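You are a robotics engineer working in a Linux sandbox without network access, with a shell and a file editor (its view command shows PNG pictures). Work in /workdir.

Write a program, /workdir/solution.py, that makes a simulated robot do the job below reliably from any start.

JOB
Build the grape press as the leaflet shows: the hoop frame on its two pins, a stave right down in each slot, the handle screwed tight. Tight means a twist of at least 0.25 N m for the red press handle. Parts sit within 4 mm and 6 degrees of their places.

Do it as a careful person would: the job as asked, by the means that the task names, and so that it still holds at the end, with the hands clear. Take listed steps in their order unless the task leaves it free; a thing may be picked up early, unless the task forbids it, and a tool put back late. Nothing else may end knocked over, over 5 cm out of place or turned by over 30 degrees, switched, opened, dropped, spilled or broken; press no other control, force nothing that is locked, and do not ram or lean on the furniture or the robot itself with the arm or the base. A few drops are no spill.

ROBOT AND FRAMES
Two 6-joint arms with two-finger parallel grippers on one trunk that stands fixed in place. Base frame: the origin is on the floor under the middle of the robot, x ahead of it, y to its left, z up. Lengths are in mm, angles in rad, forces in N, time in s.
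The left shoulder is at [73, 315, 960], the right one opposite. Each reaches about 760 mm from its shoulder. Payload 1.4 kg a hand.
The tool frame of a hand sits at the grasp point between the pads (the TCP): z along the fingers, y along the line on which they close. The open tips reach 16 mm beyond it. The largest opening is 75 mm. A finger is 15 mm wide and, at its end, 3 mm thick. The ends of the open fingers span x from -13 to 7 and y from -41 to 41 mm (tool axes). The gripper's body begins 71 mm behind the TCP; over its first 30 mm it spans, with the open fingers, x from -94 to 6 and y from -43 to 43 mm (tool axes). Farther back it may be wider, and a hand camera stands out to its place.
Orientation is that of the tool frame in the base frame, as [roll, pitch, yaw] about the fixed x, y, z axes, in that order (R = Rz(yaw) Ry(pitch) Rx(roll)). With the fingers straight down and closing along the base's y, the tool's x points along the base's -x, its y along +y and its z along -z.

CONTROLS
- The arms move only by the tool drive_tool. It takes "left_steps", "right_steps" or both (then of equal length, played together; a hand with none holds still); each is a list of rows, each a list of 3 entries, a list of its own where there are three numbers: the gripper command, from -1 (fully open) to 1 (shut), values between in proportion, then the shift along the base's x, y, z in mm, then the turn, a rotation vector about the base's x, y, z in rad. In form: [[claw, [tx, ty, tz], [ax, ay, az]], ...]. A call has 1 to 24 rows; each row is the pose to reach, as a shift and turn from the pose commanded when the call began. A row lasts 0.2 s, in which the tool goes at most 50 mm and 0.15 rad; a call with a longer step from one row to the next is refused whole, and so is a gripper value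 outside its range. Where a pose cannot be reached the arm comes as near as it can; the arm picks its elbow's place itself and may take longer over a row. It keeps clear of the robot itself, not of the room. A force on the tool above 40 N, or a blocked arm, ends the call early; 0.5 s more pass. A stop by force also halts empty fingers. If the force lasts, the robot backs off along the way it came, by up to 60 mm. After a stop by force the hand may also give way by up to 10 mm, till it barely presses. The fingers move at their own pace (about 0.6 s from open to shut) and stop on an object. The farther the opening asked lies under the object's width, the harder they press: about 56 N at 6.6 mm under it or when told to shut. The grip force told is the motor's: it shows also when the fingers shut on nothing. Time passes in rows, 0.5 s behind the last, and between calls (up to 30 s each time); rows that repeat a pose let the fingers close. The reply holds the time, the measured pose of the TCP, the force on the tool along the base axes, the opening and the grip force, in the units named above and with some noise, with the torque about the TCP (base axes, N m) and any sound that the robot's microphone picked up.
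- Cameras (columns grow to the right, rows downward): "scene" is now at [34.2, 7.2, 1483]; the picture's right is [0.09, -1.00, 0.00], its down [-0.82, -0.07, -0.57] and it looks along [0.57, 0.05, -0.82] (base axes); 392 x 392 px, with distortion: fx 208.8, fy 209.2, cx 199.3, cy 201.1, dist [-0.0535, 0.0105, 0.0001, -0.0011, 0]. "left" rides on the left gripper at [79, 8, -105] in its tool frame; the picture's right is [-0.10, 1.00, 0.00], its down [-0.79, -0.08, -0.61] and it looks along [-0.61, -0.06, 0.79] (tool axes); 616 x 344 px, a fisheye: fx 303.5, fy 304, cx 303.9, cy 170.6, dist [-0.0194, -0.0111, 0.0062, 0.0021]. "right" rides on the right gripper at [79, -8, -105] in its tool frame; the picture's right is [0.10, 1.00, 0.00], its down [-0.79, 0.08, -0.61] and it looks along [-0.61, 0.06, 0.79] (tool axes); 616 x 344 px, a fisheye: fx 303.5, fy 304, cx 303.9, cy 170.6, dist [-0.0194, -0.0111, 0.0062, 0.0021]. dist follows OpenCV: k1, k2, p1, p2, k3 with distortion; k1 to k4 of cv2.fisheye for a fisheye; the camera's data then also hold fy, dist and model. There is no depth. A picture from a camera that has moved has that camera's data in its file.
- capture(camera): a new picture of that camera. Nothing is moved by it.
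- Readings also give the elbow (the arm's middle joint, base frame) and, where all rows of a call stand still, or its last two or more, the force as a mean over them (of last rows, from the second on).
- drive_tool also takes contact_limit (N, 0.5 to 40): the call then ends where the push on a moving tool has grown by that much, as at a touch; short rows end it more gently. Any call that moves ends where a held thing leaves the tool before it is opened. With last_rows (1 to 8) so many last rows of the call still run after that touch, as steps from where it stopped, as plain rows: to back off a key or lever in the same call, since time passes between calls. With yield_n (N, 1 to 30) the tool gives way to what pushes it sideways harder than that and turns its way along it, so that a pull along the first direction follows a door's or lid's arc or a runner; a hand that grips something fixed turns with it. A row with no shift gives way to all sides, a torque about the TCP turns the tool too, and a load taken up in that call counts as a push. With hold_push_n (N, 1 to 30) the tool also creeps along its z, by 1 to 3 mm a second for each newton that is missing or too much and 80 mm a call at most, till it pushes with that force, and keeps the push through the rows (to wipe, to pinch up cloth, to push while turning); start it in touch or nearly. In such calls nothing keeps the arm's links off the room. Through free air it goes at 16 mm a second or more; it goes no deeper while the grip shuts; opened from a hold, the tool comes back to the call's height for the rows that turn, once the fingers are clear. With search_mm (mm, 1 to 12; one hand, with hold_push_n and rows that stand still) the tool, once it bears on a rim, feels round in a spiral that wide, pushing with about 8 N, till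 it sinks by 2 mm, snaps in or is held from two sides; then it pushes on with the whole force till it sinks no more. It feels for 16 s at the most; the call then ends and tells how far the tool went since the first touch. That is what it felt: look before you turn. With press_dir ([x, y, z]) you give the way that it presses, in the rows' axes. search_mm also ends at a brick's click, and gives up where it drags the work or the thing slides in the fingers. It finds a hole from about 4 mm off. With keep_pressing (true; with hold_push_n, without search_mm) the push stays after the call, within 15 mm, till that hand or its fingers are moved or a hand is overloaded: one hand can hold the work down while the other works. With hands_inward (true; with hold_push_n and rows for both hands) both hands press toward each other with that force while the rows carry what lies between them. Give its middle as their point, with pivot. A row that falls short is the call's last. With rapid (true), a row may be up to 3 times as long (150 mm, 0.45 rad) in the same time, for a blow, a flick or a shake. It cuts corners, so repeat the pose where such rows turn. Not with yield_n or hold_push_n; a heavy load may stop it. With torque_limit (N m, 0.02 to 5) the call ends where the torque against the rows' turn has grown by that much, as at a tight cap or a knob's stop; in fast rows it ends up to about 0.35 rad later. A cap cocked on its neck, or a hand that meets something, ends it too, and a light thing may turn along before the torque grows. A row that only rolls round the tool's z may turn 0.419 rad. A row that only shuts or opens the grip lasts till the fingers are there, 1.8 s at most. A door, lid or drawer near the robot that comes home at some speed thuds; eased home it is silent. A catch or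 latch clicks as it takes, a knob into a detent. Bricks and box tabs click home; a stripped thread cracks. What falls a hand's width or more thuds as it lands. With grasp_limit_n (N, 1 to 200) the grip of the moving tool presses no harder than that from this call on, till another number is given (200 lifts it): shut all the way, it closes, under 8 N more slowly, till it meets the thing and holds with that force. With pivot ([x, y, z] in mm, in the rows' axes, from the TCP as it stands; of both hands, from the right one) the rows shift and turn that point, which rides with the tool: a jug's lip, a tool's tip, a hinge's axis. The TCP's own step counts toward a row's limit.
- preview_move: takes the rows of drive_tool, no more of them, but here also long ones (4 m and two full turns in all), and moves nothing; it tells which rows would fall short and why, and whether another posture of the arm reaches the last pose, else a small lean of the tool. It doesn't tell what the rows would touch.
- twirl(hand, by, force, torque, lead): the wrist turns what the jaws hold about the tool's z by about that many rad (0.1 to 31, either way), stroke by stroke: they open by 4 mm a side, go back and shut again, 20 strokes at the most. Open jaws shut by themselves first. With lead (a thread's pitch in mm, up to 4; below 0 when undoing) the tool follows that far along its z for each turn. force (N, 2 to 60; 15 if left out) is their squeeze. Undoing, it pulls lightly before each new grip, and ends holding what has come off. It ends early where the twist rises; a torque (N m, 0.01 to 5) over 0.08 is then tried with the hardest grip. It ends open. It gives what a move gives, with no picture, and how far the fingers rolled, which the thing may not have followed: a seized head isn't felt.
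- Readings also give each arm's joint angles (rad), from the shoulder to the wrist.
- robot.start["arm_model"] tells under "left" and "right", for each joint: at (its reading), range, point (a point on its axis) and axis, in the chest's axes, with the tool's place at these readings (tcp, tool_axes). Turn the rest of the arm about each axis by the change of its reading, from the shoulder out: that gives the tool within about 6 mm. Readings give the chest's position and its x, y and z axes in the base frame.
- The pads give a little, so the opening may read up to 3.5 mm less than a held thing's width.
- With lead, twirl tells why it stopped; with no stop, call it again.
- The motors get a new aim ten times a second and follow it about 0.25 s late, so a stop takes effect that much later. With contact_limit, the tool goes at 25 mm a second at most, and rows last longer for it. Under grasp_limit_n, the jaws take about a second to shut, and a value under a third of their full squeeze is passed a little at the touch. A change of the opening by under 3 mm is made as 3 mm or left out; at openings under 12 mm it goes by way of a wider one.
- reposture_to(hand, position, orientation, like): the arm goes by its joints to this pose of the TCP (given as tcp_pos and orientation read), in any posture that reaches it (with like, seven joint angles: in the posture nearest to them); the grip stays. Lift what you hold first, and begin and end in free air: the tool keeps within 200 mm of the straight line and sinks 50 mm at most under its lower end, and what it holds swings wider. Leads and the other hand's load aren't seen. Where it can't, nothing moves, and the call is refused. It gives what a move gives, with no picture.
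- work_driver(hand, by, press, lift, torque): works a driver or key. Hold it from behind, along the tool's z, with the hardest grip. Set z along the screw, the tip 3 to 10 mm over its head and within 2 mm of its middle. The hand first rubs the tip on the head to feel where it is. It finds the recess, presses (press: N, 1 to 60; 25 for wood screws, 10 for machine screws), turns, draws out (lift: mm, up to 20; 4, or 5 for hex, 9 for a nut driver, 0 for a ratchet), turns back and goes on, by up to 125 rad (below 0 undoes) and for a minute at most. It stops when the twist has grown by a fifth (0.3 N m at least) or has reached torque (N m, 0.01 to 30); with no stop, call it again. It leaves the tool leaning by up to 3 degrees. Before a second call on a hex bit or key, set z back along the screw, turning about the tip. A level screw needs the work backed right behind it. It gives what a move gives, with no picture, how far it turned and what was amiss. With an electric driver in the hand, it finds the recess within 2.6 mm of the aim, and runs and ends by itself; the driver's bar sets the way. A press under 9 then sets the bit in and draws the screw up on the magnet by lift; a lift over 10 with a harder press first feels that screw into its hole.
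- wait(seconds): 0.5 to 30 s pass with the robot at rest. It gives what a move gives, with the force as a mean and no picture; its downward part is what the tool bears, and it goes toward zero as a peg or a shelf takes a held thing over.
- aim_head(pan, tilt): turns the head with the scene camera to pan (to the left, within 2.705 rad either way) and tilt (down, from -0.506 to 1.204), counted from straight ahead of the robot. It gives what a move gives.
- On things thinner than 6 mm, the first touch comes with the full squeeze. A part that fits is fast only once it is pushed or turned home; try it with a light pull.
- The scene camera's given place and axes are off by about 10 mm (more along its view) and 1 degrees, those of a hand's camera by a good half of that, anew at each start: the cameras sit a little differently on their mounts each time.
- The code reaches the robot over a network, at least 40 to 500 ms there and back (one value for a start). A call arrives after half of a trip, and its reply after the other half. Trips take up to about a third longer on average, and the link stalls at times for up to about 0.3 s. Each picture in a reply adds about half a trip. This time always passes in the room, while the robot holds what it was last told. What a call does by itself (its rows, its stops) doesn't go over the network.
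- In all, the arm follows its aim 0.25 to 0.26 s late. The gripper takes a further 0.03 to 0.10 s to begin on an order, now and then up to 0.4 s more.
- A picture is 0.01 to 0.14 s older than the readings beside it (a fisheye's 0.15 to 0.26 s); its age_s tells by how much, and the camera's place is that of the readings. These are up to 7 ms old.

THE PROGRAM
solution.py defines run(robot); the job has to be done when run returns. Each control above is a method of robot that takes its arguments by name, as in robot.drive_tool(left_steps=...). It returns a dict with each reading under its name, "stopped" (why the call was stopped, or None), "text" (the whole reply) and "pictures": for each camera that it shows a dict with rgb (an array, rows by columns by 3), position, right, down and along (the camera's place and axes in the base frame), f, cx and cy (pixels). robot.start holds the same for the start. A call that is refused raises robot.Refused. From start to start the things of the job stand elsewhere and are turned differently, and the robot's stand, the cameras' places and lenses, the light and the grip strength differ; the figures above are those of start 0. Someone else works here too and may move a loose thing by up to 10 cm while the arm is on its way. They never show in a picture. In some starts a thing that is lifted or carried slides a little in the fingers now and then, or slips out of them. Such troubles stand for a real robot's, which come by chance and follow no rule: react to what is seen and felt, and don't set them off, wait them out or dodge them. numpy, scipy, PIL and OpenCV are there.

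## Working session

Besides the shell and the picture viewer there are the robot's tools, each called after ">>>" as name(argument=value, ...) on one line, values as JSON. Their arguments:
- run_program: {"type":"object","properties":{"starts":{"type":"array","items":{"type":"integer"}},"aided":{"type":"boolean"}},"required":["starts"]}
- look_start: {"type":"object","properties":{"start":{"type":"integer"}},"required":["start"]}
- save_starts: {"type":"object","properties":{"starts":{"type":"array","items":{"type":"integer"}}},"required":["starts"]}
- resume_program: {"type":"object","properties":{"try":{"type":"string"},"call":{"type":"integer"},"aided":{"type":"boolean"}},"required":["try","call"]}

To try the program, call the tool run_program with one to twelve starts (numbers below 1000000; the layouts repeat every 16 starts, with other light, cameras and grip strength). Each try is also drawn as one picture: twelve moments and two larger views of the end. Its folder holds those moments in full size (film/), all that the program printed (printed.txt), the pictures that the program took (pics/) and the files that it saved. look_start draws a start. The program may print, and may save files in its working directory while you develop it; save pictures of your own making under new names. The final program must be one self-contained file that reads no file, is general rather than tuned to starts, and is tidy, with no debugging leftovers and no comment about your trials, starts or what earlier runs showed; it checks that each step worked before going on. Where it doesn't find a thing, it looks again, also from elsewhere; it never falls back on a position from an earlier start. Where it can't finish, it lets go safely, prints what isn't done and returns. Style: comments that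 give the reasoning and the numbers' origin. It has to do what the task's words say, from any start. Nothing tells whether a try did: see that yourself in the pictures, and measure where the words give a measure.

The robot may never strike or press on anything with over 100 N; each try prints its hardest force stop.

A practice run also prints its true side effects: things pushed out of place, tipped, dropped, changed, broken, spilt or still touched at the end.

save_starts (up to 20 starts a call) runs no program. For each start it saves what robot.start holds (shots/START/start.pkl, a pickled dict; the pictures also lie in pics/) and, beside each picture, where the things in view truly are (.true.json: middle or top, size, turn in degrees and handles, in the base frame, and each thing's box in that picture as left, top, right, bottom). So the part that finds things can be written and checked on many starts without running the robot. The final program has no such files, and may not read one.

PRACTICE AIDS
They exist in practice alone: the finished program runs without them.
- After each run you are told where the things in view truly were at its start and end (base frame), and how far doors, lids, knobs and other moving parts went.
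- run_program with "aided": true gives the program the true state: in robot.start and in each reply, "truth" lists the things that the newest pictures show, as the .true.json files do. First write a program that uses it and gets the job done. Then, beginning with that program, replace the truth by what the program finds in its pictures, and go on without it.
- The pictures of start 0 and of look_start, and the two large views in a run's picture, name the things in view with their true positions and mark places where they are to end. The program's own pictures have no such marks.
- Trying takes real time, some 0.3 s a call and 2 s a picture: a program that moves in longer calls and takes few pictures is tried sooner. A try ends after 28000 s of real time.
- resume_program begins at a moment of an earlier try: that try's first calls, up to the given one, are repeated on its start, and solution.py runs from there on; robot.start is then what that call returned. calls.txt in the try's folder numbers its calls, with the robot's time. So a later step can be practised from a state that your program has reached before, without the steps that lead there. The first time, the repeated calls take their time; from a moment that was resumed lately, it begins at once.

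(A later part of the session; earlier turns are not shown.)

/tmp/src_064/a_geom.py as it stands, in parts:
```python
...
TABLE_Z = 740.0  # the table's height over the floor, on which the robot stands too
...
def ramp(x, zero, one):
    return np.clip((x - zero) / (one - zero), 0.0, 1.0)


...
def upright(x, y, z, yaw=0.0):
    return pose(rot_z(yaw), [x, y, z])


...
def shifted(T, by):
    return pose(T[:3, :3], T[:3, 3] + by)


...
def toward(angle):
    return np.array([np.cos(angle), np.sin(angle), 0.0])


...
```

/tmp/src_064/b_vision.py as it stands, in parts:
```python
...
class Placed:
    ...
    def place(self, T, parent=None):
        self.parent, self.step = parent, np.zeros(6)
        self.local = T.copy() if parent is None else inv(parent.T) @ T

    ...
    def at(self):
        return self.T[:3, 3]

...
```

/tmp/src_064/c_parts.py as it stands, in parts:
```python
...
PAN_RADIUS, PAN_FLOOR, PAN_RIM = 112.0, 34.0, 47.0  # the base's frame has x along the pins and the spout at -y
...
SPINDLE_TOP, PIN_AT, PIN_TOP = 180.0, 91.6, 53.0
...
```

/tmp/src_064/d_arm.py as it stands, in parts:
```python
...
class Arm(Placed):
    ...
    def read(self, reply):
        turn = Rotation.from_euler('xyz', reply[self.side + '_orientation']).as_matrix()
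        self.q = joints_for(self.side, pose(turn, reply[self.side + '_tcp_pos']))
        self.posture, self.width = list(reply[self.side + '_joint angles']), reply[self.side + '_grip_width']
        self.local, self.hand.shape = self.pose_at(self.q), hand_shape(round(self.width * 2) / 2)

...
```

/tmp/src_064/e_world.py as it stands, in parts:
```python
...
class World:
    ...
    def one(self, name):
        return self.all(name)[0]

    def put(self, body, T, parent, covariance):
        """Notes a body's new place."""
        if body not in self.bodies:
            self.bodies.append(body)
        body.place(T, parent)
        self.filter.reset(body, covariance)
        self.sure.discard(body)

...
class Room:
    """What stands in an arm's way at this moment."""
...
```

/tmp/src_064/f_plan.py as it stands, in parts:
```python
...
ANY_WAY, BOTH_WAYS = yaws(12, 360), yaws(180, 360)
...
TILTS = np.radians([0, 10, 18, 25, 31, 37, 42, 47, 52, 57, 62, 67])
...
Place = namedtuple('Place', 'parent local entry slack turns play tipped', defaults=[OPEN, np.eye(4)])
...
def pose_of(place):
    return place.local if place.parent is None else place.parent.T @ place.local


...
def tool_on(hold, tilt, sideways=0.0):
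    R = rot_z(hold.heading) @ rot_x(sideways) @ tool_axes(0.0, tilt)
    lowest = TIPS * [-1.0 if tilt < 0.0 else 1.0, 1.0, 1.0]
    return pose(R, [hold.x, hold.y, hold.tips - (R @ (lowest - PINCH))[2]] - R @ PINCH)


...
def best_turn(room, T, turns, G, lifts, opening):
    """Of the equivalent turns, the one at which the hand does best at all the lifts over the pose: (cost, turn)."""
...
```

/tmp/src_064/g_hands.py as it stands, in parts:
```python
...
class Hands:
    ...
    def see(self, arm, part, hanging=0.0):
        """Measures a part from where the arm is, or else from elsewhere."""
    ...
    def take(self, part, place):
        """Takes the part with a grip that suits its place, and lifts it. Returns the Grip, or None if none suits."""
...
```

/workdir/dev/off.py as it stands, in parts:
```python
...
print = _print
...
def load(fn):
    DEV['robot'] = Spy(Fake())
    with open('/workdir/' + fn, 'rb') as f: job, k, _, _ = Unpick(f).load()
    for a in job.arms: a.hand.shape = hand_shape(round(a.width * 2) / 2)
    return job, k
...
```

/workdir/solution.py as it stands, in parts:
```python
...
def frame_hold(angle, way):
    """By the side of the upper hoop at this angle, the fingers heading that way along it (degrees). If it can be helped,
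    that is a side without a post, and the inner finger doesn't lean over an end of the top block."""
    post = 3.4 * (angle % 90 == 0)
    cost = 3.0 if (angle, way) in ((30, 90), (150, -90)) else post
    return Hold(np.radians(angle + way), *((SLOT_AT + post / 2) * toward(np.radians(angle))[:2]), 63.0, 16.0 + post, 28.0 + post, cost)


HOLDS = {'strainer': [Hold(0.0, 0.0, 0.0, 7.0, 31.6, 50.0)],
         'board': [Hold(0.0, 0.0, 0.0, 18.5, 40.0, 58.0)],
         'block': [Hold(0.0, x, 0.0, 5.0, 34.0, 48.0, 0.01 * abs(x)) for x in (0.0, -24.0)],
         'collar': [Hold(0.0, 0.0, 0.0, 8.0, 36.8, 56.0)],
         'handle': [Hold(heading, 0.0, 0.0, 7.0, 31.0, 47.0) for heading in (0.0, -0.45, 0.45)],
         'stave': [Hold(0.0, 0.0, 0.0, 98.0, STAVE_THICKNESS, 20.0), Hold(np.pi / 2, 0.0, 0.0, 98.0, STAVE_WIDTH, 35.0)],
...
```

>>> resume_program(try="064_start222", call=157)

```text
start 222: the program ran to its end; ended at 394 s after 39 calls; force stops 0; side effects: none; picture: runs/065_start222/film.png
truly, at the start (base frame, mm): grape press base middle [432.0, 37.0, 830.0], turned -93.0 degrees; steel strainer middle [542.0, -160.0, 751.0], turned -82.0 degrees; round pressing board middle [545.0, -349.0, 755.0], turned -174.0 degrees; pressing block middle [409.0, -160.0, 749.0], turned -84.0 degrees; pressing block middle [321.0, -154.0, 749.0], turned -82.0 degrees; pressing block middle [402.0, -280.0, 749.0], turned -168.0 degrees; brass thrust collar middle [361.0, -407.0, 751.0], turned -58.0 degrees; slotted hoop frame middle [501.0, 317.0, 782.0], turned -92.0 degrees; oak stave middle [263.0, 455.0, 802.0], turned -77.0 degrees; oak stave middle [272.0, 414.0, 802.0], turned -77.0 degrees; oak stave middle [281.0, 374.0, 802.0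], turned -77.0 degrees; oak stave middle [291.0, 333.0, 802.0], turned -77.0 degrees; oak stave middle [300.0, 292.0, 802.0], turned -77.0 degrees; oak stave middle [309.0, 251.0, 802.0], turned -77.0 degrees; oak stave middle [314.0, 467.0, 802.0], turned -77.0 degrees; oak stave middle [323.0, 426.0, 802.0], turned -77.0 degrees
truly, at the end (base frame, mm): grape press base middle [432.0, 37.0, 830.0], turned -93.0 degrees; steel strainer middle [441.0, 36.0, 785.0], turned -52.0 degrees; round pressing board middle [441.0, 36.0, 811.0], turned -123.0 degrees; pressing block middle [443.0, 36.0, 835.0], turned -96.0 degrees; pressing block middle [444.0, 38.0, 853.0], turned -3.0 degrees; pressing block middle [441.0, 36.0, 871.0], turned -93.0 degrees; brass thrust collar middle [361.0, -407.0, 751.0], turned -58.0 degrees; slotted hoop frame middle [443.0, 37.0, 816.0], turned -93.0 degrees; oak stave middle [291.0, 333.0, 802.0], turned -77.0 degrees; oak stave middle [300.0, 292.0, 802.0], turned -77.0 degrees; oak stave middle [309.0, 251.0, 802.0], turned -77.0 degrees; oak stave middle [351.0, 303.0, 802.0], turned -77.0 degrees; oak stave middle [360.0, 262.0, 802.0], turned -77.0 degrees; red press handle middle [276.0, -286.0, 753.0], turned 54.0 degrees; stave holder middle [311.0, 359.0, 755.0], turned -77.0 degrees; leaflet middle [770.0, 117.0, 873.0], turned -94.0 degrees
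```

```bash
cd /workdir; grep -v "settle\|look" runs/065_start222/log.txt | cut -c1-200; grep "=====" runs/062_start206/log.txt | tail -3;  grep "===== 7" runs/053_start162/log.txt runs/053_start173/log.txt; ls runs/062_start206/*.pkl runs/053_start162/*.pkl | head -30; awk '/===== 22/,/===== 23/' runs/064_start224/log.txt | grep -v settle | cut -c1-200
```

```text
   0.0 c157 ===== 7 frame
   0.0 c158   orient base False -94 -> -94 0.00 vs 0.00 0.4s
 324.9 c161   orient base False -94 -> -94 0.00 vs 0.00 0.5s
 329.4 c163   orient base False -94 -> -94 0.00 vs 0.00 0.5s
 335.2 c165   orient base True -94 -> -94 0.76 vs 0.00 1.0s
 341.8 c168   orient frame True -2 -> 88 0.58 vs 0.06 0.8s
 341.8 c168 grip frame left hold [  3.7 -34.   58.9  63.   16.   28.    0. ] tilt 18 turns 0 180 0.4s
 359.1 c176   slide [ -0.  -0. -30.] short [ 0.6 -1.   0.4] F [0.0, -0.1, 0.4] lag [-1.9 -0.1 -1.8 -0.3 -1.4  2.1]
 360.3 c177   grip 0.0 -> 16.8 at [455.2 290.5 819.5]
 362.1 c178   slide [ 0.  0. 55.] short [-1.8 -1.   1.4] F [-0.3, -0.5, -4.8] lag [-2.4 -5.9  2.3  5.5  0.1  5.9]
 376.1 c185   slide [ -0.  -0. -26.] short [0.4 1.  1.1] F [2.1, -1.4, -3.4] lag [ 1.6 -1.1 -2.8  3.7  2.2  1.1]
 380.4 c187   slide [  -0.   -0. -131.] short [-1.3  0.2 -0.8] F [0.3, 0.3, -2.1] lag [-0.6 -0.9  4.6 -1.3 -3.8 -2.8]
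 382.4 c189   grip 21.5 -> 21.4 at [392.6   9.5 853.2]
 385.6 c191 MISFIT frame high 0.1 tilt 0.5 turn -0.4 xy [-0.   0.3]
 385.6 c191 ===== 8 blocks in line
 385.6 c191 MISFIT block high -0.0 tilt 0.1 turn 0.5 xy [ 0.8 -0.5]
 385.6 c192 MISFIT block high 0.1 tilt 0.1 turn 0.2 xy [ 0.8 -0.7]
 385.6 c192 MISFIT block high 0.3 tilt 0.1 turn 0.9 xy [-0.6  1. ]
 385.6 c193 MISFIT block high 0.3 tilt 0.1 turn 1.2 xy [-0.7  1.1]
 385.6 c193 MISFIT block high 0.4 tilt 0.1 turn -2.6 xy [0.6 0.4]
 394.1 c196 MISFIT block high 0.3 tilt 0.0 turn -2.4 xy [0.7 0.2]
 394.1 c196 ===== end
 286.6 c130 ===== 6 block 3
 366.1 c166 ===== 7 frame
 653.8 c293 ===== FAIL
runs/053_start162/log.txt: 379.0 c172 ===== 7 frame
runs/053_start173/log.txt: 345.2 c168 ===== 7 frame
runs/053_start162/ck00.pkl
runs/053_start162/ck01.pkl
runs/053_start162/ck02.pkl
runs/053_start162/ck03.pkl
runs/053_start162/ck04.pkl
runs/053_start162/ck05.pkl
runs/053_start162/ck06.pkl
runs/053_start162/ck07.pkl
runs/053_start162/ck08.pkl
runs/053_start162/ck09.pkl
runs/053_start162/ck10.pkl
runs/053_start162/ck11.pkl
runs/053_start162/ck12.pkl
runs/053_start162/ck13.pkl
runs/053_start162/ck14.pkl
runs/053_start162/ck15.pkl
runs/053_start162/ck16.pkl
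runs/053_start162/ck17.pkl
runs/053_start162/ck18.pkl
runs/053_start162/ck19.pkl
runs/053_start162/ck20.pkl
runs/053_start162/ck21.pkl
runs/053_start162/ck22.pkl
runs/053_start162/ck23.pkl
runs/053_start162/ck24.pkl
runs/053_start162/ck25.pkl
runs/062_start206/ck00.pkl
runs/062_start206/ck01.pkl
runs/062_start206/ck02.pkl
runs/062_start206/ck03.pkl
1319.3 c630 ===== 22 collar
1319.3 c630 grip collar right hold [ 0.   0.   0.   8.  36.8 56.   0. ] tilt 37 turns 12 132 0.3s
1334.6 c635 look 171 right base:0.62>>0.72/528(4.1,0.2) coll:0.92/88(1.7,3.7)
1338.1 c637 look 172 right base:0.68/319(0.7,0.1) coll:0.90/88(0.4,0.8)
1342.3 c639   slide [ -0.  -0. -23.] short [ 0.1  0.5 -1.2] F [-1.0, 0.0, 0.9] lag [-0.6  2.8  1.3 -5.6  3.7 -2.8]
1343.5 c640   grip 0.0 -> 0.0 at [ 576.6 -166.7  774.8]
1345.0 c641   grip 56.0 -> 55.9 at [ 568.  -168.8  767.4]
1346.2 c642   slide [ 0.  0. 23.] short [1.5 0.8 2.8] F [0.3, 0.6, -1.2] lag [-0.  -4.9 -1.1 -1.5  0.8 -5.6]
1346.2 c642 PRINT collar: the fingers missed the collar
1354.9 c646 look 173 scene rack:0.93/381(0.4,0.0) base:0.69/2444(1.9,0.2) handl:0.86/152(0.3,0.0) coll:0.69>>0.89/90(3.2,0.0)
1354.9 c646 grip collar right hold [ 0.   0.   0.   8.  36.8 56.   0. ] tilt 37 turns 24 132 0.3s
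1363.5 c649 look 174 right base:0.62/688(1.1,0.2) coll:0.90/87(3.4,1.1)
1367.1 c651 look 175 right base:0.63/497(0.3,0.0) coll:0.89/87(0.3,0.3)
1371.3 c653   slide [ -0.  -0. -23.] short [ 0.8  0.2 -1. ] F [-0.1, -0.1, 1.4] lag [ -0.3   3.    2.3 -10.4   0.2  -3.2]
1372.6 c654   grip 0.0 -> 35.6 at [ 558.3 -170.9  765. ]
1374.5 c655   slide [ 0.  0. 55.] short [ 0.2 -0.7  3.8] F [0.4, -0.4, -1.4] lag [-0.4 -8.2 -3.3 10.7 -4.1 -2.4]
1374.5 c656 look 176 right base:0.63/632(1.4,0.1) coll:0.85/80(0.5,0.1)
1382.2 c659 look 177 right base:0.62/883(2.7,0.1) rack:0.95/232(0.8,0.1) coll:0.79/80(0.1,0.1)
1385.5 c661 look 178 right base:0.62/856(0.5,0.0) rack:0.97/229(0.5,0.1) coll:0.88/80(0.2,0.0)
1390.3 c663   slide [ -0.  -0. -26.] short [-0.  -0.2 -1. ] F [2.7, 2.1, -0.9] lag [ 0.1  4.8 -6.3  6.8 -1.7 -1.1]
1392.7 c665   slide [ -0.  -0. -24.] short [ 0.3 -0.5 -0. ] F [-1.3, -0.9, 1.1] lag [ -0.8   5.5 -11.8  12.4  -2.2  -4.3]
1395.0 c667   grip 56.0 -> 56.4 at [503.   59.4 904.9]
1396.8 c669 look 179 right base:0.62/817(0.6,0.0) rack:0.97/231(1.0,0.2) coll:0.64/66(0.8,0.7)
1396.8 c669 MISFIT collar high 0.6 tilt 0.7 turn -48.0 xy [-0.1 -0.5]
1396.8 c669 ===== 23 handle
```

```bash
cd /workdir; grep -n "steep" runs/064_start222/solution.py | cut -c1-160; cat dev/b.sh; dev/b.sh "resume='/workdir/runs/064_start222/ck07.pkl', last=7" - <<'E'
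HOLDS['frame'] = [frame_hold(60, -90)]
E
```

```text
1612:    steep = 3.0 * (part.kind == 'frame')  # under 18 degrees a finger reaches past its side of the hoop, and the grip may be askew
1616:            G, cost = tool_on(hold, tilt), 1.5 * (tilt - world.lean) ** 2 + hold.cost + steep * (tilt < TILTS[2])
#!/bin/bash
# dev build: dev/b.sh "args of dev_run" [extra code on stdin with -]
cd /workdir; { cat src/*.py dev/hooks.py | sed "s/^        if merits\[best\] < /        DEV['merits'] = '%.2f vs %.2f' % (merits[best], np.max(merits * others))\n&/"; [ "$2" = "-" ] && cat; echo "def run(robot): dev_run(robot, $1)"; } > solution.py; python -c "import ast;ast.parse(open('/workdir/solution.py').read())"
```

>>> resume_program(try="064_start222", call=157)

```text
start 222: the program ran to its end; ended at 599 s after 103 calls; force stops 0; side effects: none; picture: runs/066_start222/film.png
truly, at the start (base frame, mm): grape press base middle [432.0, 37.0, 830.0], turned -93.0 degrees; steel strainer middle [542.0, -160.0, 751.0], turned -82.0 degrees; round pressing board middle [545.0, -349.0, 755.0], turned -174.0 degrees; pressing block middle [409.0, -160.0, 749.0], turned -84.0 degrees; pressing block middle [321.0, -154.0, 749.0], turned -82.0 degrees; pressing block middle [402.0, -280.0, 749.0], turned -168.0 degrees; brass thrust collar middle [361.0, -407.0, 751.0], turned -58.0 degrees; slotted hoop frame middle [501.0, 317.0, 782.0], turned -92.0 degrees; oak stave middle [263.0, 455.0, 802.0], turned -77.0 degrees; oak stave middle [272.0, 414.0, 802.0], turned -77.0 degrees; oak stave middle [281.0, 374.0, 802.0], turned -77.0 degrees; oak stave middle [291.0, 333.0, 802.0], turned -77.0 degrees; oak stave middle [300.0, 292.0, 802.0],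 turned -77.0 degrees; oak stave middle [309.0, 251.0, 802.0], turned -77.0 degrees; oak stave middle [314.0, 467.0, 802.0], turned -77.0 degrees; oak stave middle [323.0, 426.0, 802.0], turned -77.0 degrees
truly, at the end (base frame, mm): grape press base middle [432.0, 37.0, 830.0], turned -93.0 degrees; steel strainer middle [441.0, 36.0, 785.0], turned -52.0 degrees; round pressing board middle [441.0, 36.0, 811.0], turned -123.0 degrees; pressing block middle [443.0, 36.0, 835.0], turned -96.0 degrees; pressing block middle [444.0, 37.0, 853.0], turned -2.0 degrees; pressing block middle [441.0, 36.0, 871.0], turned -93.0 degrees; brass thrust collar middle [361.0, -407.0, 751.0], turned -58.0 degrees; slotted hoop frame middle [501.0, 317.0, 782.0], turned -92.0 degrees; oak stave middle [263.0, 455.0, 802.0], turned -77.0 degrees; oak stave middle [272.0, 414.0, 802.0], turned -77.0 degrees; oak stave middle [281.0, 374.0, 802.0], turned -77.0 degrees; oak stave middle [291.0, 333.0, 802.0], turned -77.0 degrees; oak stave middle [300.0, 292.0, 802.0], turned -77.0 degrees; oak stave middle [309.0, 251.0, 802.0], turned -77.0 degrees; oak stave middle [314.0, 467.0, 802.0], turned -77.0 degrees; oak stave middle [323.0, 426.0, 802.0], turned -77.0 degrees
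frame: no grip gets a frame to its place
frame: no grip gets a frame to its place
frame: no grip gets a frame to its place
frame: no grip gets a frame to its place
frame: no grip gets a frame to its place
frame: no grip gets a frame to its place
frame: no grip gets a frame to its place
frame: no grip gets a frame to its place
tep, arguments): job.withdraw(); raise RuntimeError('gave up ' + name)
                                                               ^^^^^^^^^^^^^^^^^^^^^^^^^^^^^^^^^^^^^
RuntimeError: gave up frame
```

```bash
cd /workdir; cat dev/off.py; cat > /tmp/t1.py <<'E'
exec(open('/workdir/dev/off.py').read())
job=load('/workdir/runs/066_start222/fail.pkl'); w=job.world
part=w.one('frame'); place=Place(job.base, upright(0.0, 0.0, PAN_FLOOR), SPINDLE_TOP + 11.0 - PAN_FLOOR, 0.0, BOTH_WAYS, 5.5)
arm=job.arms[0]; room=Room(w,arm,ignore=[part,*w.arms])
for a in range(0,180,30):
  for way in (-90,90):
    h=frame_hold(a,way); s=''
    for t in TILTS[:10]:
        steep=ramp(t,0.35,0)
        G=shifted(tool_on(h,t),-9*steep*toward(h.heading))
        c1,_=best_turn(room,part.T,BOTH_WAYS,G,(0,25,55),h.opening)
        c2,_=best_turn(room,pose_of(place),BOTH_WAYS,G,(0,place.entry/2,place.entry),h.opening)
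        s+=' %4.1f/%-4.1f'%(c1,c2)
    print('%3d %3d'%(a,way),h.cost,s)
E
python /tmp/t1.py
```

```text
# offline: from off import *; job,k = load('runs/018_start7/ck08.pkl')
import os, sys, glob, pickle
os.chdir('/tmp')
_src = ''.join(open(f).read() for f in sorted(glob.glob('/workdir/src/*.py'))) + open('/workdir/dev/hooks.py').read()
exec(compile(_src, 'solution.py', 'exec'), globals())
print = _print
class Fake:
    start = {}; Refused = Exception
def load(fn):
    DEV['robot'] = Spy(Fake())
    with open('/workdir/' + fn, 'rb') as f: job, k, _, _ = Unpick(f).load()
    for a in job.arms: a.hand.shape = hand_shape(round(a.width * 2) / 2)
    return job, k
import json
def pic_of(f):
    d = json.load(open(f)); d['rgb'] = cv2.imread(f[:-4] + 'png')[:, :, ::-1]; return d
def view_at(job, f, mounts={}):
    """sets the arm to the picture's reading and returns the view"""
    w = job.world; name = f.split('_')[-1][:-5]; v = View(pic_of(f), w.teal.get(name))
    if name != 'scene':
        a = [a for a in job.arms if a.side == name][0]; s = 1 if name == 'left' else -1
        R = np.c_[[-0.10 * s, 1, 0], [-0.79, -0.08 * s, -0.61], [-0.61, -0.06 * s, 0.79]]; u, _, vt = np.linalg.svd(R)
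        a.q = joints_for(name, v.given @ inv(mounts.get(name, pose(u @ vt, [79, 8 * s, -105])))); a.local = a.pose_at(a.q)
    v.place(w.eyes[name].T, w.eyes[name]); return vTraceback (most recent call last):
  File "/tmp/t1.py", line 2, in <module>
    job=load('/workdir/runs/066_start222/fail.pkl'); w=job.world
  File "<string>", line 11, in load
FileNotFoundError: [Errno 2] No such file or directory: '/workdir//workdir/runs/066_start222/fail.pkl'
```

```bash
cd /workdir; sed -i "s#job=load('/workdir/#job,_=load('#" /tmp/t1.py; python /tmp/t1.py
```

```text
  0 -90 3.4   0.1/inf   0.0/inf   0.0/inf   0.0/inf   0.0/inf   inf/inf   inf/inf   inf/inf   inf/inf   inf/inf 
  0  90 3.4   0.0/inf   0.0/inf   0.0/inf   0.2/inf   inf/inf   inf/inf   inf/inf   inf/inf   inf/inf   inf/inf 
 30 -90 0.0   0.0/inf   0.0/inf   0.0/inf   0.2/inf   inf/inf   inf/inf   inf/inf   inf/0.9   inf/0.8   inf/0.7 
 30  90 3.0   inf/inf   0.0/inf   0.0/inf   0.0/inf   0.0/inf   0.0/inf   0.1/inf   0.1/inf   0.1/inf   0.1/inf 
 60 -90 0.0   0.0/inf   0.1/inf   0.1/inf   0.3/inf   inf/inf   inf/inf   inf/inf   inf/inf   inf/inf   inf/inf 
 60  90 0.0   inf/inf   inf/inf   0.1/inf   0.1/inf   0.1/inf   0.2/inf   0.2/inf   0.2/inf   0.2/inf   inf/inf 
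 90 -90 3.4   0.1/inf   0.2/inf   0.2/inf   0.2/inf   0.3/inf   0.3/inf   0.3/inf   0.5/inf   0.7/inf   inf/inf 
 90  90 3.4   0.2/inf   0.3/inf   0.4/inf   0.6/inf   0.8/inf   1.2/inf   inf/inf   inf/inf   inf/inf   inf/inf 
120 -90 0.0   1.0/inf   1.4/inf   0.2/inf   0.2/inf   0.2/inf   0.2/inf   0.3/inf   0.3/inf   0.4/inf   0.4/inf 
120  90 0.0   0.1/inf   0.1/inf   0.1/0.9   0.2/inf   0.2/inf   0.2/inf   0.3/inf   0.3/inf   0.3/inf   0.4/inf 
150 -90 3.0   inf/inf   0.1/inf   0.1/inf   0.1/inf   0.1/inf   0.1/inf   0.1/inf   0.1/inf   0.2/inf   0.2/inf 
150  90 0.0   0.0/inf   0.0/inf   0.0/inf   0.2/inf   inf/inf   inf/inf   inf/0.8   inf/0.6   inf/0.6   inf/0.6 
```

```bash
cd /workdir; grep -n "def dev_run" -A32 dev/hooks.py | cut -c1-200
```

```text
144:def dev_run(robot, resume=None, last=99, skip=(), then=None):
145-    job, first = dev_start(robot, resume)
146-    try:
147-        for k, (name, step, arguments) in enumerate(job.steps()):
148-            if first <= k <= last and k not in skip:
149-                dump((job, k, DEV['calls'], DEV['n']), 'ck%02d.pkl' % k); say('=====', k, name)
150-                if not job.attempt(name, step, arguments): job.withdraw(); raise RuntimeError('gave up ' + name)
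151-        if last >= first: dump((job, min(last, k) + 1, DEV['calls'], DEV['n']), 'ck%02d.pkl' % (min(last, k) + 1)); say('===== end')
152-        if then: then(job)
153-        elif last > 30: job.withdraw(); print('The press is built.')
154-    except Exception:
155-        say(traceback.format_exc()); _print(traceback.format_exc()[-200:]); dump((job, k, DEV['calls'], DEV['n']), 'fail.pkl'); say('===== FAIL')
156-        for c in ('left', 'right', 'scene'): robot.capture(camera=c)
157-_lk = World.likeliest
158-def likeliest(self, view, body, *a):
159-    r = _lk(self, view, body, *a)
160-    if body.name in self.dropped or body.name == 'stave': say('   as', body.kind, '%.2f' % r[0])
161-    return r
162-World.likeliest = likeliest
163-_mm = World.measure_mount
164-def measure_mount(self, view, hand):
165-    T0 = inv(view.T) @ hand.T; _mm(self, view, hand); DEV['m'].append('hand:%.2f(%.1f)' % (hand.match, np.linalg.norm(step_between(view.T @ T0, hand.T)[:3])))
166-World.measure_mount = measure_mount
```

```bash
cd /workdir; dev/b.sh "resume='/workdir/runs/064_start222/ck07.pkl', last=6, then=test" - <<'E'
def test(job):
    global TILTS
    HOLDS['frame'] = [frame_hold(60, -90)]
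    f = job.world.one('frame'); job.see(job.arms[0], f)
    for t in (10, 10, 10, 0, 0):
        TILTS = np.radians([t, 80, 80, 80, 80])
        place = Place(None, upright(*f.at[:2], TABLE_Z, f.yaw), 30.0, 0.0, (0.0,))
        g = job.take(f, place); job.put(g, place)
E
```

```text
(no output)
```

>>> resume_program(try="064_start222", call=157)

```text
start 222: the program ran to its end; ended at 471 s after 105 calls; force stops 0; side effects: none; picture: runs/067_start222/film.png
truly, at the start (base frame, mm): grape press base middle [432.0, 37.0, 830.0], turned -93.0 degrees; steel strainer middle [542.0, -160.0, 751.0], turned -82.0 degrees; round pressing board middle [545.0, -349.0, 755.0], turned -174.0 degrees; pressing block middle [409.0, -160.0, 749.0], turned -84.0 degrees; pressing block middle [321.0, -154.0, 749.0], turned -82.0 degrees; pressing block middle [402.0, -280.0, 749.0], turned -168.0 degrees; brass thrust collar middle [361.0, -407.0, 751.0], turned -58.0 degrees; slotted hoop frame middle [501.0, 317.0, 782.0], turned -92.0 degrees; oak stave middle [263.0, 455.0, 802.0], turned -77.0 degrees; oak stave middle [272.0, 414.0, 802.0], turned -77.0 degrees; oak stave middle [281.0, 374.0, 802.0], turned -77.0 degrees; oak stave middle [291.0, 333.0, 802.0], turned -77.0 degrees; oak stave middle [300.0, 292.0, 802.0], turned -77.0 degrees; oak stave middle [309.0, 251.0, 802.0], turned -77.0 degrees; oak stave middle [314.0, 467.0, 802.0], turned -77.0 degrees; oak stave middle [323.0, 426.0, 802.0], turned -77.0 degrees
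truly, at the end (base frame, mm): grape press base middle [432.0, 37.0, 830.0], turned -93.0 degrees; steel strainer middle [441.0, 36.0, 785.0], turned -52.0 degrees; round pressing board middle [441.0, 36.0, 811.0], turned -123.0 degrees; pressing block middle [443.0, 36.0, 835.0], turned -96.0 degrees; pressing block middle [444.0, 37.0, 853.0], turned -2.0 degrees; pressing block middle [441.0, 36.0, 871.0], turned -93.0 degrees; brass thrust collar middle [361.0, -407.0, 751.0], turned -58.0 degrees; slotted hoop frame middle [508.0, 320.0, 782.0], turned -91.0 degrees; oak stave middle [263.0, 455.0, 802.0], turned -77.0 degrees; oak stave middle [272.0, 414.0, 802.0], turned -77.0 degrees; oak stave middle [281.0, 374.0, 802.0], turned -77.0 degrees; oak stave middle [291.0, 333.0, 802.0], turned -77.0 degrees; oak stave middle [300.0, 292.0, 802.0], turned -77.0 degrees; oak stave middle [309.0, 251.0, 802.0], turned -77.0 degrees; oak stave middle [314.0, 467.0, 802.0], turned -77.0 degrees; oak stave middle [323.0, 426.0, 802.0], turned -77.0 degrees
```

```bash
cd /workdir; grep  "grip frame\|grip 0.0" -A2 runs/067_start222/log.txt | grep "grip\|look" | cut -c1-200
```

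```text
 326.3 c161 grip frame left hold [-0.5 34.  58.9 63.  16.  28.   0. ] tilt 10 turns 0 0 0.0s
 331.9 c163 look 41 left rack:0.83/735(1.5,0.1) fram:0.82/852(1.2,0.3)
 343.7 c170   grip 0.0 -> 16.8 at [457.2 350.9 820.8]
 345.5 c172 look 43 left rack:0.82/694(0.6,0.1) fram:0.78/826(1.2,0.5)
 359.3 c183 grip frame left hold [-0.5 34.  58.9 63.  16.  28.   0. ] tilt 10 turns 0 0 0.0s
 362.4 c185 look 46 left rack:0.85/718(0.2,0.0) fram:0.85/855(1.3,0.3)
 370.6 c190   grip 0.0 -> 16.8 at [456.5 350.2 820.6]
 372.4 c192 look 48 left rack:0.81/678(0.7,0.1) fram:0.77/828(0.7,0.2)
 384.6 c201 grip frame left hold [-0.5 34.  58.9 63.  16.  28.   0. ] tilt 10 turns 0 0 0.0s
 387.4 c203 look 51 left rack:0.84/668(0.2,0.0) fram:0.85/832(1.0,0.4)
 395.4 c208   grip 0.0 -> 16.8 at [456.6 348.4 820.3]
 397.2 c210 look 53 left rack:0.80/665(0.4,0.1) fram:0.79/832(0.7,0.2)
 412.0 c221 grip frame left hold [-0.5 34.  58.9 63.  16.  28.   0. ] tilt 0 turns 0 0 0.0s
 415.3 c223 look 56 left rack:0.80/822(0.4,0.1) fram:0.85/870(1.8,0.5)
 425.5 c229   grip 0.0 -> 16.8 at [456.7 347.1 820.1]
 427.3 c231 look 58 left rack:0.81/839(0.7,0.1) fram:0.78/771(1.0,0.4)
 443.1 c242 grip frame left hold [-0.5 34.  58.9 63.  16.  28.   0. ] tilt 0 turns 0 0 0.0s
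 446.0 c244 look 61 left rack:0.80/813(0.4,0.0) fram:0.83/869(1.6,0.2)
 456.1 c250   grip 0.0 -> 16.8 at [457.6 347.5 820.4]
 457.9 c252 look 63 left rack:0.83/805(0.7,0.1) fram:0.77/784(0.5,0.2)
```

```bash
cd /workdir
for d in runs/0{35,37,41,45,53,56,61,62,64}_*; do [ -f $d/printed.txt ] && grep -h "left the tool\|not in the fingers" $d/printed.txt | cut -c1-60 | sed "s#^#$(basename $d) $(grep -c 'gave up' $d/printed.txt) lying:$(grep -c 'grip lying\|grip upturned' $d/log.txt) #"; done; ls -d runs/0{35,37,41,45,53,56,61,62,64}_* | wc -l; sed -n 445,460p runs/064_start221/log.txt | cut -c1-170
```

```text
035_start48 2 lying:0 base: the left arm stopped: stopped in row 5 (left hand): th
035_start53 2 lying:0 frame: the left arm stopped: stopped in row 5 (left hand): t
035_start54 2 lying:0 frame: the left arm stopped: stopped in row 5 (left hand): t
037_start96 0 lying:0 base: the left arm stopped: stopped in row 5 (left hand): th
037_start97 2 lying:0 block 1: the left arm stopped: stopped in row 7 (left hand):
037_start98 0 lying:0 frame: the left arm stopped: stopped in row 7 (left hand): t
037_start98 0 lying:0 stave 9: the left arm stopped: stopped in row 5 (left hand):
037_start99 0 lying:0 strainer: the right arm stopped: stopped in row 6 (right han
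041_start113 0 lying:0 stave 8: stopped in row 5 (left hand): the held thing left t
041_start123 0 lying:0 frame: stopped in row 13 (left hand): the held thing left th
041_start125 0 lying:0 collar: stopped in row 3 (right hand): the held thing left t
041_start126 0 lying:0 strainer: stopped in row 6 (right hand): the held thing left
041_start126 0 lying:0 block 1: stopped in row 5 (right hand): the held thing left 
045_start135 0 lying:0 block 1: stopped in row 6 (right hand): the held thing left 
045_start137 0 lying:0 stave 2: stopped in row 5 (right hand): the held thing left 
045_start137 0 lying:0 collar: stopped in row 15 (right hand): the held thing left 
053_start160 0 lying:0 block 1: stopped in row 5 (right hand): the held thing left 
053_start160 0 lying:0 frame: stopped in row 7 (left hand): the held thing left the
053_start168 0 lying:0 stave 2: stopped in row 5 (left hand): the held thing left t
053_start168 0 lying:0 stave 5: stopped in row 5 (left hand): the held thing left t
056_start176 0 lying:0 collar: stopped in row 3 (right hand): the held thing left t
056_start180 2 lying:0 collar: stopped in row 6 (right hand): the held thing left t
056_start186 0 lying:0 block 2: stopped in row 5 (right hand): the held thing left 
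056_start186 0 lying:0 block 2: stopped in row 6 (right hand): the held thing left 
056_start186 0 lying:0 block 3: stopped in row 6 (right hand): the held thing left 
056_start186 0 lying:0 stave 12: stopped in row 5 (left hand): the held thing left 
056_start188 2 lying:0 stave 4: stopped in row 13 (left hand): the held thing left 
056_start191 0 lying:0 board: stopped in row 1 (right hand): the held thing left th
061_start193 0 lying:0 stave 2: stopped in row 5 (left hand): the held thing left t
061_start193 0 lying:0 stave 2: stopped in row 5 (left hand): the held thing left t
061_start194 0 lying:0 block 2: stopped in row 6 (left hand): the held thing left t
061_start194 0 lying:0 collar: stopped in row 7 (right hand): the held thing left t
061_start195 0 lying:0 block 2: stopped in row 6 (right hand): the held thing left 
061_start195 0 lying:0 frame: the frame is not in the fingers as it was
061_start197 0 lying:0 base: stopped in row 14 (right hand): the held thing left th
061_start197 0 lying:0 stave 12: the stave is not in the fingers as it was
061_start203 0 lying:0 stave 7: the stave is not in the fingers as it was
062_start205 2 lying:4 block 3: stopped in row 4 (left hand): the held thing left t
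062_start205 2 lying:4 stave 5: stopped in row 1 (left hand): the held thing left t
062_start205 2 lying:4 handle: stopped in row 12 (right hand): the held thing left 
062_start206 2 lying:0 frame: stopped in row 6 (left hand): the held thing left the
062_start207 2 lying:9 stave 6: stopped in row 7 (left hand): the held thing left t
062_start207 2 lying:9 stave 12: stopped in row 6 (left hand): the held thing left 
062_start207 2 lying:9 handle: stopped in row 5 (right hand): the held thing left t
062_start208 0 lying:0 collar: stopped in row 4 (right hand): the held thing left t
062_start214 2 lying:0 handle: stopped in row 7 (right hand): the held thing left t
062_start214 2 lying:0 handle: stopped in row 11 (right hand): the held thing left 
064_start215 0 lying:0 block 1: stopped in row 6 (right hand): the held thing left 
064_start217 0 lying:0 frame: stopped in row 7 (right hand): the held thing left th
064_start221 2 lying:14 stave 10: stopped in row 13 (left hand): the held thing left
064_start224 0 lying:0 base: stopped in row 6 (left hand): the held thing left the 
064_start225 0 lying:0 board: stopped in row 5 (right hand): the held thing left th
064_start225 0 lying:0 board: stopped in row 6 (right hand): the held thing left th
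064_start225 0 lying:0 frame: the frame is not in the fingers as it was
064_start227 0 lying:0 stave 10: stopped in row 5 (left hand): the held thing left 
108
 898.7 c447   settle left 1 at [381.2 275.2 886.5] miss [ 0.1 -0.4  0.3] [-1.   1.3 -0.8] lag [-0.9  1.2 -2.7  2.8 -0.6  1.1]
 898.7 c448 look 119 left rack:0.96/274(0.6,0.1) base:0.74/1452(0.5,0.1) stav:0.94/124(0.3,0.2)
 903.5 c450   settle left 2 at [380.8 274.3 886.6] miss [0.4 0.4 0.3] [-2.5 -1.  -2.3] lag [ 2.8 -0.2 -0.4 -0.8 -3.9 -3.5]
 904.9 c451   slide [ -0.  -0. -26.] short [-0.  -0.  -0.2] F [0.2, -0.1, 0.9] lag [ 1.5 -1.9  3.4 -4.6 -4.3 -5.1]
 906.1 c452   grip 0.0 -> 25.2 at [381.4 274.7 860.7]
 907.9 c453   slide [ 0.  0. 55.] short [-0.9 -0.5  0.5] F [-1.1, 0.3, -0.4] lag [-0.6 -0.6 -2.4  6.7 -2.6 -0.9]
 907.9 c454 look 120 left rack:0.89/257(0.3,0.0) base:0.76/1572(0.3,0.0) stav:0.98/132(0.4,0.1)
 912.2 c455 REPLY drive_tool stopped in row 13 (left hand): the held thing left the tool; [([399.9, 84.9, 1023.7], [-1.0, 2.2, -1.8])] {'heard': 'thud'} ['heard: thud']
 912.2 c455 PRINT stave 10: stopped in row 13 (left hand): the held thing left the tool; the commanded pose is now the measured one
 920.4 c460 look 121 scene rack:0.83/628(0.3,0.0) base:0.68/2274(0.1,0.0) handl:0.84/150(0.2,0.0) coll:0.78/91(0.0,0.0)
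 926.5 c461   settle left 1 at [ 263.6  325.2 1002.8] miss [ 0.4 -0.2 -0.8] [-0.1  2.6  0.7] lag [-1.1  3.6  0.6 -1.6  0.5  1.7]
 926.5 c462 look 122 left hand:0.94(0.0) rack:0.90/538(0.4,0.0) base:0.70/1847(0.7,0.1)
 931.2 c463   settle left 1 at [ 268.   362.  1001.4] miss [-1.  -0.1  0.5] [-0.4 -2.4 -0.6] lag [ 1.2 -5.5  2.5  1.1 -1.  -0.7]
 931.2 c464 look 123 left hand:0.92(0.0) rack:0.94/544(0.6,0.1) base:0.73/827(0.5,0.1)
 937.0 c465   settle left 1 at [ 276.2  289.7 1002.4] miss [-0.4  0.4 -0.5] [ 0.7 -2.8  4.2] lag [ 0.1 -3.9  5.9 -3.4  2.8  4.1]
 937.0 c466 look 124 left hand:0.96(0.0) rack:0.92/573(0.7,0.1) base:0.71/1721(0.3,0.0)
```

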